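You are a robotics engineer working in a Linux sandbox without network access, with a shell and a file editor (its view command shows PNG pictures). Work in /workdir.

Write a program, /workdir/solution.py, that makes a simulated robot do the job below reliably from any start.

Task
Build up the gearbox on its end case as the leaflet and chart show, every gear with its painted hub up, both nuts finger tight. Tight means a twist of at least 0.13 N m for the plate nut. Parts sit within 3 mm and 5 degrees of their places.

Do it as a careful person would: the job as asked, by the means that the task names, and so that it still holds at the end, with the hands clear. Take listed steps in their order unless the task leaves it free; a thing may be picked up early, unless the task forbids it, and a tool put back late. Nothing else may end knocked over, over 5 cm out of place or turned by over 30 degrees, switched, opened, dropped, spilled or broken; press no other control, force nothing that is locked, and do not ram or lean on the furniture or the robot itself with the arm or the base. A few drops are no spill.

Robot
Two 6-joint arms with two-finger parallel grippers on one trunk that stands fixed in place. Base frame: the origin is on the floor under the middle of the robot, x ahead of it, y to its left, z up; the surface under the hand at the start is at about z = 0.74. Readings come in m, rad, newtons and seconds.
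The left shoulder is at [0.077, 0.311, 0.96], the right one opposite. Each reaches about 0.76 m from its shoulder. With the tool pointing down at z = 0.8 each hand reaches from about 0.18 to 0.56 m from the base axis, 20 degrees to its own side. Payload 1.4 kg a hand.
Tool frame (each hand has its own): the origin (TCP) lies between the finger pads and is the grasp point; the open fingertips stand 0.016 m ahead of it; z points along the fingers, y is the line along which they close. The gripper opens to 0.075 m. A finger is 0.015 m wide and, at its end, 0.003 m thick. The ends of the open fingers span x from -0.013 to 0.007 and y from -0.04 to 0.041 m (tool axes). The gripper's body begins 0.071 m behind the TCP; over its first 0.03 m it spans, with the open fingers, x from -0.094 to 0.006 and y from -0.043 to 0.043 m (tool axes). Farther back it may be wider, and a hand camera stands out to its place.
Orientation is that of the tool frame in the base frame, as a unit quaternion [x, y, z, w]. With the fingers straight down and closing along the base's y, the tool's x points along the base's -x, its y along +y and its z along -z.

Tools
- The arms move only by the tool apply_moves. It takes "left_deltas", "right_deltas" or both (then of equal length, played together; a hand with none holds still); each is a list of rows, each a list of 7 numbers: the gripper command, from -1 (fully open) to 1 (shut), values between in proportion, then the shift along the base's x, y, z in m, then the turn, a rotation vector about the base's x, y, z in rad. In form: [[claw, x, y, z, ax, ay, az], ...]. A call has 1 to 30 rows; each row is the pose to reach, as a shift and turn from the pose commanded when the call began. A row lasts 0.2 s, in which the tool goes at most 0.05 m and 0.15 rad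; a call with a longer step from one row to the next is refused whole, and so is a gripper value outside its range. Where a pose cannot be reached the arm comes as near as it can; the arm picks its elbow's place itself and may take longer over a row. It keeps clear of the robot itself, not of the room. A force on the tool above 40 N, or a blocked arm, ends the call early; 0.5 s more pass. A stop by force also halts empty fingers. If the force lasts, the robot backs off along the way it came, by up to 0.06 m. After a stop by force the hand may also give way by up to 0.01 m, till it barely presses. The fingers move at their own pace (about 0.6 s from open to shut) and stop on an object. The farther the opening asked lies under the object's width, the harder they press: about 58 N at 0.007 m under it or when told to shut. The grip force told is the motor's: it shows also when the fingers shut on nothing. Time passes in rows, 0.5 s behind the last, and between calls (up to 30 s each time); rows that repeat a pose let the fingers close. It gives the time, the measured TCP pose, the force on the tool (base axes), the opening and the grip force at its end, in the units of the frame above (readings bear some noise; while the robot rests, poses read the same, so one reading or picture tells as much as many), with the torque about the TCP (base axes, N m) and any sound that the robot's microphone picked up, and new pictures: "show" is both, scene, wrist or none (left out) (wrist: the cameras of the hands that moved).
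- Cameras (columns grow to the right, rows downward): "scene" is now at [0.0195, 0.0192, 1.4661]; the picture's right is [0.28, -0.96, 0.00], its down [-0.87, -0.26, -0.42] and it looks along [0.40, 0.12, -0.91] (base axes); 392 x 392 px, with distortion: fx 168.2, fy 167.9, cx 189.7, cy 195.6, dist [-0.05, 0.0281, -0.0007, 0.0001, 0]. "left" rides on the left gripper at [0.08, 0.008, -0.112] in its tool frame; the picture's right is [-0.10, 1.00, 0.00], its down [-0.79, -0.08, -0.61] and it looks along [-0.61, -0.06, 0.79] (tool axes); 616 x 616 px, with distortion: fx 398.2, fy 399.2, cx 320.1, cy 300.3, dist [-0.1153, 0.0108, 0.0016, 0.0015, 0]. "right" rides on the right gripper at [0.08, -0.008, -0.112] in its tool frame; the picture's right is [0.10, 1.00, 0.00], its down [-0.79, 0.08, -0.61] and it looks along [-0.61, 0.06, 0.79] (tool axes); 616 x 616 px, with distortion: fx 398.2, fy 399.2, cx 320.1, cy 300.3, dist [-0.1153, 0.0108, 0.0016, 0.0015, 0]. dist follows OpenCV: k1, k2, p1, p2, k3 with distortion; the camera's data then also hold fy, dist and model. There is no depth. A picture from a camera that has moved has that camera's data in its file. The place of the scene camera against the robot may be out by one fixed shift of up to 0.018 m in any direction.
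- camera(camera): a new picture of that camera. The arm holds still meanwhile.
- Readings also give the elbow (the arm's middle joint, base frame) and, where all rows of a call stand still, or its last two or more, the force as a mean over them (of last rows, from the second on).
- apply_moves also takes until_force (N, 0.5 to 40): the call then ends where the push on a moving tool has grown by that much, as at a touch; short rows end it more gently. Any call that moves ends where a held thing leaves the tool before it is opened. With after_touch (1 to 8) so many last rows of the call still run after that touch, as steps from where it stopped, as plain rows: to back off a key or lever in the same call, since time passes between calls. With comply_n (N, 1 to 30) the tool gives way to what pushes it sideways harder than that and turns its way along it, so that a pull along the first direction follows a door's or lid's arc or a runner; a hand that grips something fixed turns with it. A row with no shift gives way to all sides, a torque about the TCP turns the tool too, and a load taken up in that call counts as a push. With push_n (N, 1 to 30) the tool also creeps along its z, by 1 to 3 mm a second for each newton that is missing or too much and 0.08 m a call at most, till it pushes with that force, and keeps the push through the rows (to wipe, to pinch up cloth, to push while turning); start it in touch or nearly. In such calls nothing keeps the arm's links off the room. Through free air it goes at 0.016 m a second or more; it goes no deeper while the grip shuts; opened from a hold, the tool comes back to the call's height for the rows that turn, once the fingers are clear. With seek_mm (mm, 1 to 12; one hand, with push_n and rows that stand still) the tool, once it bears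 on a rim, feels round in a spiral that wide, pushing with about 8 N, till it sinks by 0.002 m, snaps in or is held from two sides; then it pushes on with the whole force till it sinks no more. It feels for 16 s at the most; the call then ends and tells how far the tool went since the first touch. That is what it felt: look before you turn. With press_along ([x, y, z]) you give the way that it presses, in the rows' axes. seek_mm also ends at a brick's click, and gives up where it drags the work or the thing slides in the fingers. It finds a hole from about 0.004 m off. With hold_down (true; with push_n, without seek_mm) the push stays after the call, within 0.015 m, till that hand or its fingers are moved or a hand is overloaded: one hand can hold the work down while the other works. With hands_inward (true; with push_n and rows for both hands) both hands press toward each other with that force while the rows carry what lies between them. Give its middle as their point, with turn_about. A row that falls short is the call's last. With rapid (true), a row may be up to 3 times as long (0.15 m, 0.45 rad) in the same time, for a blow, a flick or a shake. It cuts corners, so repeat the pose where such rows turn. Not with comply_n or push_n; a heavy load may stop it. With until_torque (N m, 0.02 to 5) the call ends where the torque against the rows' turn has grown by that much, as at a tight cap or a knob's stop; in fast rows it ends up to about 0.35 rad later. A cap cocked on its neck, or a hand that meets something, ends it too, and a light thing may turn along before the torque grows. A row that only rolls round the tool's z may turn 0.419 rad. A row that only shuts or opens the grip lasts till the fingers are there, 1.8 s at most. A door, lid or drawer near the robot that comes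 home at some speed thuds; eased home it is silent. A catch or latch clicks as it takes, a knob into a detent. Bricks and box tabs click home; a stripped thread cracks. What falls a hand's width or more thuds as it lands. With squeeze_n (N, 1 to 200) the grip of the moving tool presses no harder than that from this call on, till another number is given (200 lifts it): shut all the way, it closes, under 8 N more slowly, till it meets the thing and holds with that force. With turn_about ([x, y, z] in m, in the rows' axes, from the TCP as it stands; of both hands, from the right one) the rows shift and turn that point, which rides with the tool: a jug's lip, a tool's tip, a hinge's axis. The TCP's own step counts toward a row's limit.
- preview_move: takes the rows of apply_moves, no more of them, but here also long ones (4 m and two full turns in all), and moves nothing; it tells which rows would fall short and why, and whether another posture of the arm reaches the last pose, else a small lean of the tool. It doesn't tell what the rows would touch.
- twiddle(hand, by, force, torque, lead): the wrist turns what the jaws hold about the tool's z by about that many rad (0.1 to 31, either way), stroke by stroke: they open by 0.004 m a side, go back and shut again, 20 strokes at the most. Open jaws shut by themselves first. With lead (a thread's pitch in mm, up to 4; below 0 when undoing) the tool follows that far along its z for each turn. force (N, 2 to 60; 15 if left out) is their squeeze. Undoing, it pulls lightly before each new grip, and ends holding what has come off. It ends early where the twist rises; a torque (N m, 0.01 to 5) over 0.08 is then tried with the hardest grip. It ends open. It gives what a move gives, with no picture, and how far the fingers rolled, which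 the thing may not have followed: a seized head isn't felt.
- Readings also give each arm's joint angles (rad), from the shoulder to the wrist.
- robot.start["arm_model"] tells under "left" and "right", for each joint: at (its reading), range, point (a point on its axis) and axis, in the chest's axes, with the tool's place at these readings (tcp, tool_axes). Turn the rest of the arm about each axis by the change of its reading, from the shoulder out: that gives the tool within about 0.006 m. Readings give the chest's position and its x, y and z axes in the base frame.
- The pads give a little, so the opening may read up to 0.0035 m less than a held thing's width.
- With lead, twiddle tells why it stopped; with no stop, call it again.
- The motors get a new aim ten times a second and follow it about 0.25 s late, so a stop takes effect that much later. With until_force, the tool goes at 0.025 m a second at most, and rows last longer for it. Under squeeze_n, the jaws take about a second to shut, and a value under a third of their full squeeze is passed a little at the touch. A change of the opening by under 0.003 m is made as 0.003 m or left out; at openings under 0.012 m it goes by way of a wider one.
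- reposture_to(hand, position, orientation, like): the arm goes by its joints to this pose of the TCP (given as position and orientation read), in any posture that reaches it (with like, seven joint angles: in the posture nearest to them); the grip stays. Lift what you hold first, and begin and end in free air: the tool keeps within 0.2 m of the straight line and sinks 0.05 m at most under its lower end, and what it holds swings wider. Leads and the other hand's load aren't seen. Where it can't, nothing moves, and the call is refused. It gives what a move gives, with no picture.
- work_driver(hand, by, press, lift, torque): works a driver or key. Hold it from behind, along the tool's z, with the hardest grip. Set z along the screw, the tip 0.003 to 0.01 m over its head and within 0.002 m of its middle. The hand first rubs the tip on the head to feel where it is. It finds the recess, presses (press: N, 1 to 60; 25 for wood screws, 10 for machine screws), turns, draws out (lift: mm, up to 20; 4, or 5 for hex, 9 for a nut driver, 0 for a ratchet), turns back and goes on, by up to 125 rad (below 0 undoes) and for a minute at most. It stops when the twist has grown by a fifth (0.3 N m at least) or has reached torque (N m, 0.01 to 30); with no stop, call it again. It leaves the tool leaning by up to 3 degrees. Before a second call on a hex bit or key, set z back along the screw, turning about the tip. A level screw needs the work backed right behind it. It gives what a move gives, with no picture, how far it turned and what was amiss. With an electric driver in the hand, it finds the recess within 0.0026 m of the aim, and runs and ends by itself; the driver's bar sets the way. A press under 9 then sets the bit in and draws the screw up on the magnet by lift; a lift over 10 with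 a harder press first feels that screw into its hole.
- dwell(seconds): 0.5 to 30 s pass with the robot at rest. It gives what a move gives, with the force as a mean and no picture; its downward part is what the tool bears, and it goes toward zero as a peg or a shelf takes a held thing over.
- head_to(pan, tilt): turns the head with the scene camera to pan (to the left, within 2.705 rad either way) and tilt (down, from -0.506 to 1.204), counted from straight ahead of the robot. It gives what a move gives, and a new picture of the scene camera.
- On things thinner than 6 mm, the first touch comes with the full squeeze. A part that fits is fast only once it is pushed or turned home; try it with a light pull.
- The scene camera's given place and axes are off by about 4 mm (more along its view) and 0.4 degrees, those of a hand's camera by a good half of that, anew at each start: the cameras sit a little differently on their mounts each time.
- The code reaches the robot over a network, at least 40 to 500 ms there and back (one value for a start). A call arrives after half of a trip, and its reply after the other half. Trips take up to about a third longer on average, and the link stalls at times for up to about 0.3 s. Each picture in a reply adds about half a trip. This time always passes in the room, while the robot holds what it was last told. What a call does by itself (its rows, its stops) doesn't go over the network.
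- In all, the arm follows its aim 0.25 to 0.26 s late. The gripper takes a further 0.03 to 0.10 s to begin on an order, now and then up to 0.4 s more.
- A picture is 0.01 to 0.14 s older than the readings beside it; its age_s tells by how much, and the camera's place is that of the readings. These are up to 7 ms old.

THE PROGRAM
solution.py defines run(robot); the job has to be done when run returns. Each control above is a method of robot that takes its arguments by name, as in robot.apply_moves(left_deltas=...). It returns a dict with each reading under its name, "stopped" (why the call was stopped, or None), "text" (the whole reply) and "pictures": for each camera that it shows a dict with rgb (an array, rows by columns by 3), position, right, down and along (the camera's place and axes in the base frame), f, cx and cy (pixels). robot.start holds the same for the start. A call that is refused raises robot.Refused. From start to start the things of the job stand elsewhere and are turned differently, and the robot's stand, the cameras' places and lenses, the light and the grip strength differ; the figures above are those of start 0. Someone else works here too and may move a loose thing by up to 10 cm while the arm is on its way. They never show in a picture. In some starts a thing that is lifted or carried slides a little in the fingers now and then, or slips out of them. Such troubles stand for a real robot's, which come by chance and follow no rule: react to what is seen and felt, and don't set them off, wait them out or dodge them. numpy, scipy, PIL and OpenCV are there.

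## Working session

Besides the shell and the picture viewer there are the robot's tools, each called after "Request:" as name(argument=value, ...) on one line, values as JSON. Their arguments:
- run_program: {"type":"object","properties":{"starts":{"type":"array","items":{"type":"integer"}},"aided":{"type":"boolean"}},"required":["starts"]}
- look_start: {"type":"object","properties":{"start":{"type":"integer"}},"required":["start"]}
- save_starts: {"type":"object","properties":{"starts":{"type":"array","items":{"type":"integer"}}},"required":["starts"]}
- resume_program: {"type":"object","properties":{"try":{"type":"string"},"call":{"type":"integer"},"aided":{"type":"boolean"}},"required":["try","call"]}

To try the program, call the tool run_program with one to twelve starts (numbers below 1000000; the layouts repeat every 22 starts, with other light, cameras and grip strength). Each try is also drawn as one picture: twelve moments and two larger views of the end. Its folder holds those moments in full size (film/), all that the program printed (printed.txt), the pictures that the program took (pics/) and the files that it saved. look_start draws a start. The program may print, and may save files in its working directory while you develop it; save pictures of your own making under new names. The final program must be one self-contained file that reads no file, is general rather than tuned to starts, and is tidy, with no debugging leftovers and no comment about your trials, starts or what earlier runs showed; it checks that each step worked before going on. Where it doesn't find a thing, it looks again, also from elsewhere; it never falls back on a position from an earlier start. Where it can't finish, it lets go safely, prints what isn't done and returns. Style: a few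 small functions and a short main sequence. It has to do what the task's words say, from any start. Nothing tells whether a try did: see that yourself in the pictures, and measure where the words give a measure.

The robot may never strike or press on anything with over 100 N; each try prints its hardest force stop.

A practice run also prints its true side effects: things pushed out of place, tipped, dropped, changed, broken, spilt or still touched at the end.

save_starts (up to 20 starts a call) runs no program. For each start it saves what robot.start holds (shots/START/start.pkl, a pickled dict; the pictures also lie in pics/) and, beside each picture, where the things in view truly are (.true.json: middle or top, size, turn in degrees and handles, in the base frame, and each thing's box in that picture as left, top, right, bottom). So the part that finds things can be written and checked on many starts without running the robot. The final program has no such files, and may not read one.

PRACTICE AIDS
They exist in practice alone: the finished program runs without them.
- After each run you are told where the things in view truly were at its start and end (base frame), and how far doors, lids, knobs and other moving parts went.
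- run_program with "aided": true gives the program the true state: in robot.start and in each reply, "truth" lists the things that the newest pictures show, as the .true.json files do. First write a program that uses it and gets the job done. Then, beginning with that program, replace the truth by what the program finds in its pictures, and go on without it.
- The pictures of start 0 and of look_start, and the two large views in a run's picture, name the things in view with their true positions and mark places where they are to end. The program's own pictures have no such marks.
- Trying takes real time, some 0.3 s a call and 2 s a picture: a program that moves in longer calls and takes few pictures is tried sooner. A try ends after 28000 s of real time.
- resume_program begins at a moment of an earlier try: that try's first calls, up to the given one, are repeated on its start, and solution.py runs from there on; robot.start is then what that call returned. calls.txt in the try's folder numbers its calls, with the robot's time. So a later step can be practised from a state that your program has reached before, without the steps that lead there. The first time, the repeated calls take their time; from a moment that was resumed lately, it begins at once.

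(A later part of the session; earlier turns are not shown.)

```bash
cd /workdir; show(){ awk -v a=$2 -v b=$3 '/^[0-9]/{n=$1} n>=a&&n<=b' runs/049_start$1/log.txt | grep -v "apply_moves.* None \[\]" | sed "s/  */ /g; s/, 'show': 'none'//" | cut -c1-${4:-120}; echo; }; show 58 362 385 170; show 54 670 684;  show 54 728 771 80 | grep -v step; for s in 54 55 58 63 67; do grep -B3 'in this hold' runs/049_start$s/log.txt | grep 'held\|Try' | cut -c1-80; done; grep -B12 'not gripped' runs/049_start61/log.txt | grep '^#' | cut -c1-100
```

```text
# down [-1.9 -1.1 -2.6 0.5 4.6 -4.9] width 14.0 [-0.8, 1.5, 3.3]
# held 0.66 [ 0.7 -0.4 0.1 -8.8 0.1 6.6]
# case 0.68 [-0.5 -0.7 0. 0.6 1.5 -0.8]
# poise [-0.1 0.3 8.6] [ 1. 0.6 0.9 -0.3 0.5 0.4]
# at [-0.6 -1.1 -7.8 0. 20.1 2.2]
# on [ 0.1 0.3 -11.3 2.8 3.3 2. ] [3.0, -1.2, -1.9]
# seat 0.58 [ 0.5 0.1 8.1 20. 20. -0. ]
# press [-2.4 -0.9 6.7 1.2 1.9 -0.3] [1.2, -0.6, 8.0]
# press [-2.5 -0.9 5.8 2.5 3.6 -0.2] [-0.5, 0.2, 9.4]
# press [-3.1 -0.9 5.2 2.2 6. -3.6] [-0.2, 0.1, 9.9]
377 1051.8 apply_moves {'left_deltas': 3} stopped in row 1 (left hand): the force on the tool passed its limit at 40 N (the readings are from after the stop); the command
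# press [-1.9 -0. 4.7 1. 2.5 -4.4] [0.3, 0.4, -0.1]
# press [-2.9 1.3 4.7 -3.8 7.8 -3.9] [2.2, -2.3, 4.3]
# press [-2.8 0.6 4. -3. 6.4 -3.5] [-3.7, 2.0, 4.2]
# press [-3.6 0.2 2.5 0.3 8.9 -3.8] [-4.7, 2.3, 7.0]
# press [-1.7 1.4 4. -1.3 6.6 0.6] [-4.2, 1.1, 2.2]

# stroke 153.0 width 18.5 [ 2.2 1.6 0.6 -4.9 0.4 6.7]
# step 18.2 -0.01 0.8
# step 16.8 0.02 0.4
# step 16.2 0.12 0.6
# step 16.2 0.15 1.5
# step 16.2 0.29 2.1
# step 16.5 0.26 2.1
680 1722.2 apply_moves {'left_deltas': 2} stopped in row 2 (left hand): the held thing left the tool; the commanded pose
# step 0.0 -0.01 0.3
# step 0.0 0.0 0.6
# step 0.0 0.03 0.6
# step 0.0 0.09 0.5
# step 0.0 0.04 -0.5

734 1801.9 apply_moves {'left_deltas': 2} stopped in row 2 (left hand): the held
735 1802.6 apply_moves {'left_deltas': 3} stopped in row 1 (left hand): the held
745 1813.5 reposture_to {'hand': 'left', 'position': [0.42302594307120334, 0.113
# stroke 151.5 width 18.5 [ 2.2 1.6 -0.1 -4.2 1.9 7.6]
# tight width 17.2 [0.12, 0.03, 0.28] [ 0.6 -0.9 -51.2]
# stroke 151.5 width 18.5 [ 2.6 1. 1.1 -7.6 -0.3 6.3]
# tight width 17.2 [0.11, 0.03, 0.26] [ 0.7 -0.7 -51.1]

#    held 0.97 [   1.4   -0.1    0.3    2.9 -112.8   -1.7]
# Trying again: the brass hub cannot be brought to its place in this hold
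# Trying again: the bearing cannot be brought to its place in this hold
#    held 0.91 [  0.   -0.    1.1   4.2 -83.9  -2.8]
# Trying again: the brass hub cannot be brought to its place in this hold
#    held 0.85 [   0.5   -0.1   -0.3    6.3 -106.4   -4. ]
# Trying again: the bearing cannot be brought to its place in this hold
#    held 0.87 [   1.     0.1   -0.2   -3.7 -127.4    2.3]
# Trying again: the brass hub cannot be brought to its place in this hold
#    held 0.92 [   2.3   -0.1    0.4    9.1 -102.9   -5.7]
# Trying again: the brass hub cannot be brought to its place in this hold
#    seat 1.00 [ 0.4 -0.5 -0.1  0.   0.  -0. ]
#   > yellow gear left True cost 0.8 [25.  52.3] [297.5 397.3]
#    loc 82 [-0.7 -0.8 -0.5 -2.4  2.8 -0.2]
#    see 0.98 yellow gear [ 1.  -0.8 -0.4 -0.   0.   0. ]
#    landed [-4.3 -2.5 -1.9 -6.  16.6 -4.8]
#    down [-2.2 -1.  -0.9 -3.3  8.  -1.9] width 0.0 [0.1, -0.2, 1.9]
# Trying again: the yellow gear was not gripped well
```

```bash
cd /workdir; sed -n 1,175p src/d_find.py
```

```text
# ---------------------------------------------------------------- finding things

def band(inner, outer):
    return lambda x, y: (inner ** 2 <= x * x + y * y) & (x * x + y * y <= outer ** 2)


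def frame(inner, outer):
    return lambda x, y: ~((abs(x) < inner[0]) & (abs(y) < inner[1])) & (abs(x) < outer[0]) & (abs(y) < outer[1])


def twin(shape, apart):
    return lambda x, y: shape(x, abs(y) - apart)


@dataclass(frozen=True, eq=False)
class Kind:
    """A kind of part: it is held by its neck, above its floor. Its looks are (height, colour class, area) in mm.
    A part that has fallen over is a kind of its own, in whose frame the `proper` kind has the pose `lie`."""
    name: str
    radius: float
    height: float
    neck: float
    floor: float
    mass: float
    looks: tuple
    proper: object = None
    lie: tuple = None


def gear(paint, teeth):
    neck, floor, face = (15, 10, (10, "grey", band(17, teeth - 2))) if teeth > 20 else (teeth, 0, (5, "grey", band(14, 18)))
    return Kind(paint + " gear", (teeth + 1) * MM, 20 * MM, neck * MM, floor * MM, teeth ** 2 * 2.9e-4,
                ((20, paint, band(12.4, 14.8)), (20, "dark", band(0, 8)), (5, "wood", band(teeth + 7, teeth + 13)), face))


WHITE, YELLOW, GREEN, BLUE, ORANGE, RED = (gear(paint, teeth) for paint, teeth in (
    ("white", 18), ("yellow", 23), ("green", 27), ("blue", 31), ("orange", 35), ("red", 40)))
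PAINTED = YELLOW, GREEN, BLUE, ORANGE, RED
SLEEVE = Kind("sleeve", 14 * MM, 10 * MM, 14 * MM, 0, 0.02,
              ((10, "dark", band(10.8, 13.2)), (5, "wood", band(19, 25))))
HUB = Kind("brass hub", 28 * MM, 10 * MM, 28 * MM, 0, 0.15,
           ((10, "grey", band(12.5, 18.5)), (10, "brass", band(21.5, 26.5)), (5, "wood", band(34, 40))))
BEARING = Kind("bearing", 21 * MM, 12 * MM, 21 * MM, 0, 0.08,
               ((12.5, "pink", band(14.5, 18)), (12.5, "grey", band(10.8, 12)), (5, "wood", band(27, 33))))
NUT = Kind("nut", 11 * MM, 13 * MM, 8.5 * MM, 4.5 * MM, 0.02,
           ((12.5, "dark", band(0, 3.5)), (12.5, "brass", band(6.3, 8.3)), (12.5, "lit", band(6.3, 8.3)),
            (5, "wood", band(14, 18)), (5, "wood", band(16, 22))))
PLATE = Kind("plate", 112 * MM, 10 * MM, 7.5 * MM, 3.5 * MM, 0.25,
             ((10, "grey", frame((22, 54), (27, 106))), (5, "wood", twin(band(0, 14), 29)),
              (5, "wood", frame((34, 114), (42, 122)))))
CASE = Kind("case", 150 * MM, 163 * MM, 0, 0, 0,
            ((5, "dark", frame((62, 118), (76, 126))), (5, "wood", frame((84, 134), (94, 144))),
             (20, "grey", frame((0, 0), (35, 90)))))


def upset(kind, **changes):
    return replace(kind, name="upset " + kind.name, proper=kind, **{"lie": (UP * kind.height, rot_y(np.pi)), **changes})


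def upset_gear(kind):
    """A gear on its hub is taken by its teeth."""
    rim = kind.radius / MM
    return upset(kind, neck=(rim - 1) * MM, floor=8 * MM,
                 looks=((20, "steel", band(11.5, 16)), (20, "steel", band(11.5, rim - 3)), (20, "dark", band(0, 8)),
                        (15, "ground", band(rim + 5, rim + 11))))


LUMP = (10, "odd", band(0, 7)), (10, "lit", band(4, 8)), (5, "ground", band(16, 20)), (5, "ground", band(18, 24))
UPSET_NUT = upset(NUT, neck=11 * MM)
LYING_NUT = replace(NUT, name="lying nut", height=22 * MM, neck=9.5 * MM, floor=3 * MM, looks=LUMP, proper=NUT,
                    lie=(np.array([-7, 0, 11.5]) * MM, rot_y(1.825) @ rot_z(np.pi / 2)))
FALLEN = {NUT: LYING_NUT, **{kind: upset_gear(kind) for kind in (WHITE, *PAINTED) if 2 * kind.radius < FULL_OPENING}}


def ramp(values, low, high):
    return np.clip((values - low) / (high - low), 0, 1)


def colour_class(colours, name):
    """From 0 to 1: how well each colour fits the class of that name."""
    wood = woodiness(colours)
    hue, saturation, value = cv2.split(cv2.cvtColor(colours, cv2.COLOR_RGB2HSV))

    def tinted(middle, width, least):
        near = ramp(abs((hue - middle + 180) % 360 - 180), width * 1.4, width * 0.8)
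        return near * ramp(saturation, least - 0.1, least + 0.05) * ramp(value, 0.15, 0.3)

    if name in PAINTS:
        return tinted(*PAINTS[name])
    pale = ramp(saturation, 0.36, 0.22)
    if name == "brass":
        golden = tinted(50, 16, 0.15) * ramp(value, 0.3, 0.45) * (1 - 0.8 * wood)
        return np.maximum(golden, pale * ramp(value, 0.8, 1.0))
    dark = ramp(value, 0.55, 0.35)
    return {"wood": wood, "odd": 1 - wood, "ground": np.maximum(wood, 0.8 * dark), "dark": dark, "lit": 1 - dark,
            "white": pale * ramp(value, 0.45, 0.65), "steel": pale * ramp(value, 0.25, 0.4),
            "grey": np.maximum(pale, ramp(value, 0.4, 0.25))}[name]


PAINTS = {"red": (0, 12, 0.45), "pink": (0, 22, 0.25), "orange": (24, 10, 0.35), "yellow": (54, 10, 0.35),
          "green": (135, 35, 0.3), "blue": (220, 30, 0.3)}


class Plan:
    """The colour classes on the bench as seen from above, fused over views."""

    def __init__(self, views, low, high, cell):
        self.views, self.low, self.cell, self.open = views, np.array(low), cell, 1.0
        self.shape, self.layers = tuple(((high - self.low) / cell).astype(int)), {}

    def sights(self, height):
        """Each view with the part of the grid that it covers, the pixels there and how well they are seen."""
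        for view in self.views:
            first, last = (np.clip(((c - self.low) / self.cell).astype(int), 0, self.shape) for c in view.footprint())
            if (last > first + 1).all():
                corner, eye = self.low + first * self.cell, view.pose[0] - UP * BENCH
                pixels = view.from_above(corner, last - first, self.cell, height * MM)
                x, y = (np.float32(corner[k] - eye[k] + self.cell * np.arange(last[k] - first[k])) for k in (0, 1))
                near = 1 / (x[:, None] ** 2 + y ** 2 + np.float32(eye[2] ** 2))
                weight = view.sample(view.clear, pixels) * near * near * near * np.float32(0.1 * eye[2] ** 4)
                yield view, np.s_[first[0]:last[0], first[1]:last[1]], pixels, weight

    def layer(self, height, name):
        """A colour class at that height, and how well each cell is seen."""
        if (height, name) not in self.layers:
            total, seen = np.zeros((2, *self.shape), np.float32)
            for view, part, pixels, weight in self.sights(height):
                total[part] += view.sample(colour_class(view.colours()[:PALM_ROW], name), pixels) * weight
                seen[part] += weight
            self.layers[height, name] = np.uint8([255 * total / (seen + 1e-9), 255 * np.minimum(seen / 0.02, 1)])
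        return self.layers[height, name] / np.float32(255)

    def scores(self, kind, yaw=0.0):
        """From 0 to 1 for each cell: how much it looks like the middle of such a thing."""
        reach = int((kind.radius + 16 * MM) / self.cell)
        steps = np.arange(-reach, reach + 1) * self.cell / MM
        x, y = (spread(steps, steps) @ rot_z(yaw)[:2, :2]).T
        score = 1.0
        for height, name, area in kind.looks:
            kernel = area(x, y).reshape(len(steps), -1).astype(np.float32)
            share, seen = self.layer(height, name)
            fits, seen = (cv2.filter2D(image, -1, kernel / kernel.sum()) for image in (share * seen, seen))
            score = score * np.clip(fits / np.maximum(seen, 0.4 if name == "wood" else 0.7), 0, 1)
        return score

    def cells(self, points):
        """Column and row of these places."""
        return np.rint((np.asarray(points)[..., :2] - self.low) / self.cell).astype(np.int32)[..., ::-1]

    def places(self, mask):
        return self.low + np.argwhere(mask) * self.cell

    def bare(self):
        """Where the bench top is seen to be bare."""
        wood, seen = self.layer(5, "wood")
        return (wood * seen > 0.8).astype(np.uint8)

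    def bench(self):
        """The outline of the largest stretch of bench top, as corners."""
        _, labels, stats, _ = cv2.connectedComponentsWithStats(cv2.morphologyEx(self.bare(), cv2.MORPH_OPEN, disc(0.01 / self.cell)))
        return cv2.convexHull(self.places(labels == 1 + stats[1:, -1].argmax()).astype(np.float32))[:, 0]

    def within(self, outline, taken=(), doubtful=()):
        """Keeps later finds inside an outline and off the discs (x, y, radius) that are taken; doubtful places count less."""
        self.open = cv2.erode(cv2.fillConvexPoly(np.zeros(self.shape, np.float32), self.cells(outline), 1), disc(8 * MM / self.cell))
        for x, y, radius in taken:
            cv2.circle(self.open, self.cells((x, y)).tolist(), int(radius / self.cell), 0, -1)
        for place in doubtful:
            self.open *= cv2.circle(np.ones_like(self.open), self.cells(place).tolist(), int(12 * MM / self.cell), 0.5, -1)
        return self

    def find(self, kind, count=1, yaws=(0.0,)):
        """The best places for such things, as (score, position, yaw)."""
        all_scores = np.array([self.scores(kind, yaw) for yaw in yaws])
        scores, found = all_scores.max(0) * self.open, []
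```

```bash
cd /workdir && wc -l src/*.py && cat dev/mk.sh && cat dev/rs.sh && cat dev/sub.py && cat src/a_base.py src/b_model.py
```

```text
  147 src/a_base.py
   66 src/b_model.py
  263 src/c_view.py
  360 src/d_find.py
  157 src/e_arm.py
  151 src/f_plan.py
  164 src/g_bench.py
  226 src/h_work.py
  288 src/i_build.py
 1822 total
#!/bin/bash
# mk.sh experiment.py
cd /workdir; cat src/*.py dev/hook.py "$@" > solution.py; python -c "import ast;ast.parse(open('solution.py').read())"
#!/bin/bash
# rs.sh state.pkl upto [experiment]
cd /workdir; echo "STATE='/workdir/$1'; UPTO=$2" > /tmp/st.py; dev/mk.sh /tmp/st.py ${3:-dev/e6.py}
def sub(f,a,b):
    f='/workdir/src/'+[x for x in __import__('os').listdir('/workdir/src') if x.startswith(f)][0] if len(f)==1 else f
    s=open(f).read(); assert s.count(a)==1,(f,a,s.count(a)); open(f,'w').write(s.replace(a,b))
def cut(f,a,b,new):
    f='/workdir/src/'+[x for x in __import__('os').listdir('/workdir/src') if x.startswith(f)][0]
    s=open(f).read(); i=s.index(a); j=s.index(b,i); open(f,'w').write(s[:i]+new+s[j:])
"""Builds the gearbox on its end case, level by level, with two soft arms and their hand cameras."""
from collections import Counter, namedtuple
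from contextlib import suppress
from dataclasses import dataclass, replace
from itertools import combinations, islice, product

import cv2
import numpy as np
from scipy.linalg import block_diag
from scipy.spatial.distance import cdist
from scipy.spatial.transform import Rotation

MM = 0.001
BENCH = 0.74
UP = np.array([0.0, 0.0, 1.0])


class Trouble(Exception):
    """A step went wrong, and may be tried anew."""


class Stuck(Exception):
    """The job cannot go on."""


# ---------------------------------------------------------------- geometry

def rot_x(a):
    c, s = np.cos(a), np.sin(a)
    return np.array([[1, 0, 0], [0, c, -s], [0, s, c]])


def rot_y(a):
    c, s = np.cos(a), np.sin(a)
    return np.array([[c, 0, s], [0, 1, 0], [-s, 0, c]])


def rot_z(a):
    c, s = np.cos(a), np.sin(a)
    return np.array([[c, -s, 0], [s, c, 0], [0, 0, 1]])


def turn(vector):
    return cv2.Rodrigues(np.array(vector, float))[0]


def turn_between(R, R0):
    return Rotation.from_matrix(R @ R0.T).as_rotvec()


def shifted(pose, by):
    return pose[0] + by[:3], turn(by[3:]) @ pose[1]


def raised(pose, by):
    return pose[0] + UP * by, pose[1]


def difference(pose, pose0):
    return np.r_[pose[0] - pose0[0], turn_between(pose[1], pose0[1])]


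def carried(pose, inner):
    """The pose `inner`, given in the frame of `pose`, in the frame that `pose` is given in."""
    return pose[0] + pose[1] @ inner[0], pose[1] @ inner[1]


def inverted(pose):
    return -pose[1].T @ pose[0], pose[1].T


def placed(pose, points):
    return points @ pose[1].T + pose[0]


def facing(yaw, lean):
    """Tool axes with the jaws level: fingers down, leaning by `lean` toward the heading `yaw`."""
    return rot_z(yaw) @ rot_y(np.pi - lean)


def spread(*axes):
    """All combinations of the given coordinates, one to a row."""
    return np.stack(np.meshgrid(*axes, indexing="ij"), -1).reshape(-1, len(axes))


def length(vectors):
    return np.linalg.norm(vectors, axis=-1)


def unit(vectors):
    return vectors / (length(vectors)[..., None] + 1e-12)


def jacobian(f, x, step=1e-5):
    y = f(x)
    return y, np.column_stack([(f(x + d) - y) / step for d in np.eye(len(x)) * step])


# ---------------------------------------------------------------- the arm's linkage

Q_MIN = np.array([-2.55, -1.50, 0.42, -1.50, 0.25, -2.02])
Q_MAX = np.array([2.98, 2.02, 3.02, 1.50, 2.90, 2.02])
SHOULDER = np.array([0.06, 0.30, 0.96])
REACH_OUT, UPPER_ARM, FOREARM, WRIST = 0.02, 0.264, np.array([-0.06, 0, 0.245]), 0.074
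HAND = np.array([0.044, 0, 0.1663])


def linkage(side, q):
    """Tool pose, and each joint's point and axis, at the joint angles q (side: 1 left, -1 right)."""
    R = rot_z(-side * q[0])
    points, axes = [SHOULDER * [1, side, 1]], [-side * UP]
    points.append(points[0] + R[:, 0] * REACH_OUT)
    for angle, link in zip(q[1:4], (UP * UPPER_ARM, FOREARM, UP * WRIST)):
        axes.append(R[:, 1])
        R = R @ rot_y(angle)
        points.append(points[-1] + R @ link)
    axes.append(-side * R[:, 0])
    R = R @ rot_x(-side * (q[4] - np.pi / 2)) @ rot_z(-side * q[5])
    return (points[-1] + R @ HAND, R), np.array(points + points[-1:]), np.array(axes + [-side * R[:, 2]])


def forward(side, q):
    return linkage(side, q)[0]


def slack(q):
    """How far the joints are from the nearest end of their ranges."""
    return np.minimum(q - Q_MIN, Q_MAX - q).min()


def inverse(side, pose):
    """Joint angles for a tool pose; beyond the arm's length, those of the stretched arm."""
    w = pose[0] - pose[1] @ HAND - SHOULDER * [1, side, 1]
    swing = np.arctan2(w[1], w[0])
    M = rot_z(-swing) @ pose[1]
    dip, bend = np.arctan2(M[0, 2], M[2, 2]) % (2 * np.pi), np.arcsin(np.clip(-M[1, 2], -1, 1))
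    N = (rot_y(dip) @ rot_x(bend)).T @ M
    r, h = np.hypot(w[0], w[1]) - REACH_OUT - WRIST * np.sin(dip), w[2] - WRIST * np.cos(dip)
    fore = np.linalg.norm(FOREARM)
    cosine = np.clip((r * r + h * h - UPPER_ARM ** 2 - fore ** 2) / (2 * UPPER_ARM * fore), -1, 0.99)
    fold = np.arccos(cosine)
    lift = np.arctan2(r, h) - np.arctan2(fore * np.sin(fold), UPPER_ARM + fore * cosine)
    elbow = fold - np.arctan2(FOREARM[0], FOREARM[2])
    return np.array([-side * swing, lift, elbow, dip - lift - elbow, np.pi / 2 - side * bend,
                     -side * np.arctan2(N[1, 0], N[0, 0])])


def twists(points, axes, at):
    """Shift of the point `at` and turn, per radian about each axis."""
    return np.r_[np.cross(axes, at - points).T, axes.T]


class Model:
    """Where an arm's tool and camera truly are for given joint readings; learnt from the pictures."""

    ZERO, SAG, PLAY, BASE, PALM = (slice(a, a + 6) for a in range(0, 30, 6))
    DOUBT = np.r_[25, 10, 10, 50, 50, 50, 0.1, 1, 1, 6, 6, 0.1, 3, 1, 1, 2, 3, 2,
                  4, 4, 4, 12, 20, 0.1, 1, 1, 1, 4, 4, 4] * MM
    SCATTER = np.array([1.2, 0.7, 0.7, 1.5, 1.5, 1.8]) * MM

    def __init__(self, side, mount):
        self.side, self.mount, self.shoulder = side, mount, SHOULDER * [1, side, 1]
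        self.values = np.zeros(30)
        self.doubt()

    def doubt(self):
        self.mean, self.weight, self.leftovers = np.zeros(30), np.diag(self.DOUBT ** -2.0), np.zeros((0, 12))

    def ends(self):
        """How the arm's foot and its palm sit, against the drawing."""
        foot = carried(shifted((self.shoulder, np.eye(3)), self.values[self.BASE]), (-self.shoulder, np.eye(3)))
        return foot, shifted((np.zeros(3), np.eye(3)), self.values[self.PALM])

    def torques(self, q, load):
        tool, points, axes = linkage(self.side, q)
        masses = np.array([0, 1.4, 1.0, 0.4, 0.4, 0.7, load])
        centres = np.array([points[0], points[1:3].mean(0), points[2:4].mean(0), points[3], points[4],
                            points[4] + 0.07 * tool[1][:, 2], tool[0]])
        moments = [masses[j:] @ (centres[j:] - points[j]) for j in range(6)]
        return (axes * np.cross(moments, -9.8 * UP)).sum(1)

    def leftover(self, q):
        """What the model left unexplained in the latest pictures taken near this posture."""
        seen, extras = self.leftovers[:, :6], self.leftovers[:, 6:]
        near = 0.8 * np.exp(-np.sum((q - seen) ** 2, 1) / 0.25)
        return near * np.cumprod(1 - near) / (1 - near) @ extras

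    def bend(self, q, play, load):
        v = self.values
        return v[self.ZERO] + v[self.SAG] * self.torques(q, load) + v[self.PLAY] * play

    def tool(self, q, play=0, load=0):
        foot, palm = self.ends()
        return carried(carried(foot, forward(self.side, q + self.bend(q, play, load) + self.leftover(q))), palm)

    def readings_for(self, pose, load=0):
        """The joint readings at which the tool truly has this pose."""
        foot, palm = self.ends()
        true = inverse(self.side, carried(carried(inverted(foot), pose), inverted(palm)))
        q = true - self.values[self.ZERO]
        return true - self.bend(q, 0, load) - self.leftover(q)

    def camera(self, q, play, load, extra):
        """The camera's pose, and how it moves with each of the model's values."""
        foot, palm = self.ends()
        tool, points, axes = linkage(self.side, q + self.bend(q, play, load) + extra)
        tool, shifts = carried(carried(foot, tool), palm), np.eye(6)[:, :3]
        pose = carried(tool, self.mount)
        joints = twists(placed(foot, points), axes @ foot[1].T, pose[0])
        rigid = [np.c_[shifts @ R, twists(pivot, R.T, pose[0])] for pivot, R in ((self.shoulder, np.eye(3)), tool)]
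        return pose, np.hstack([joints, joints * self.torques(q, load), joints * play] + rigid)
```

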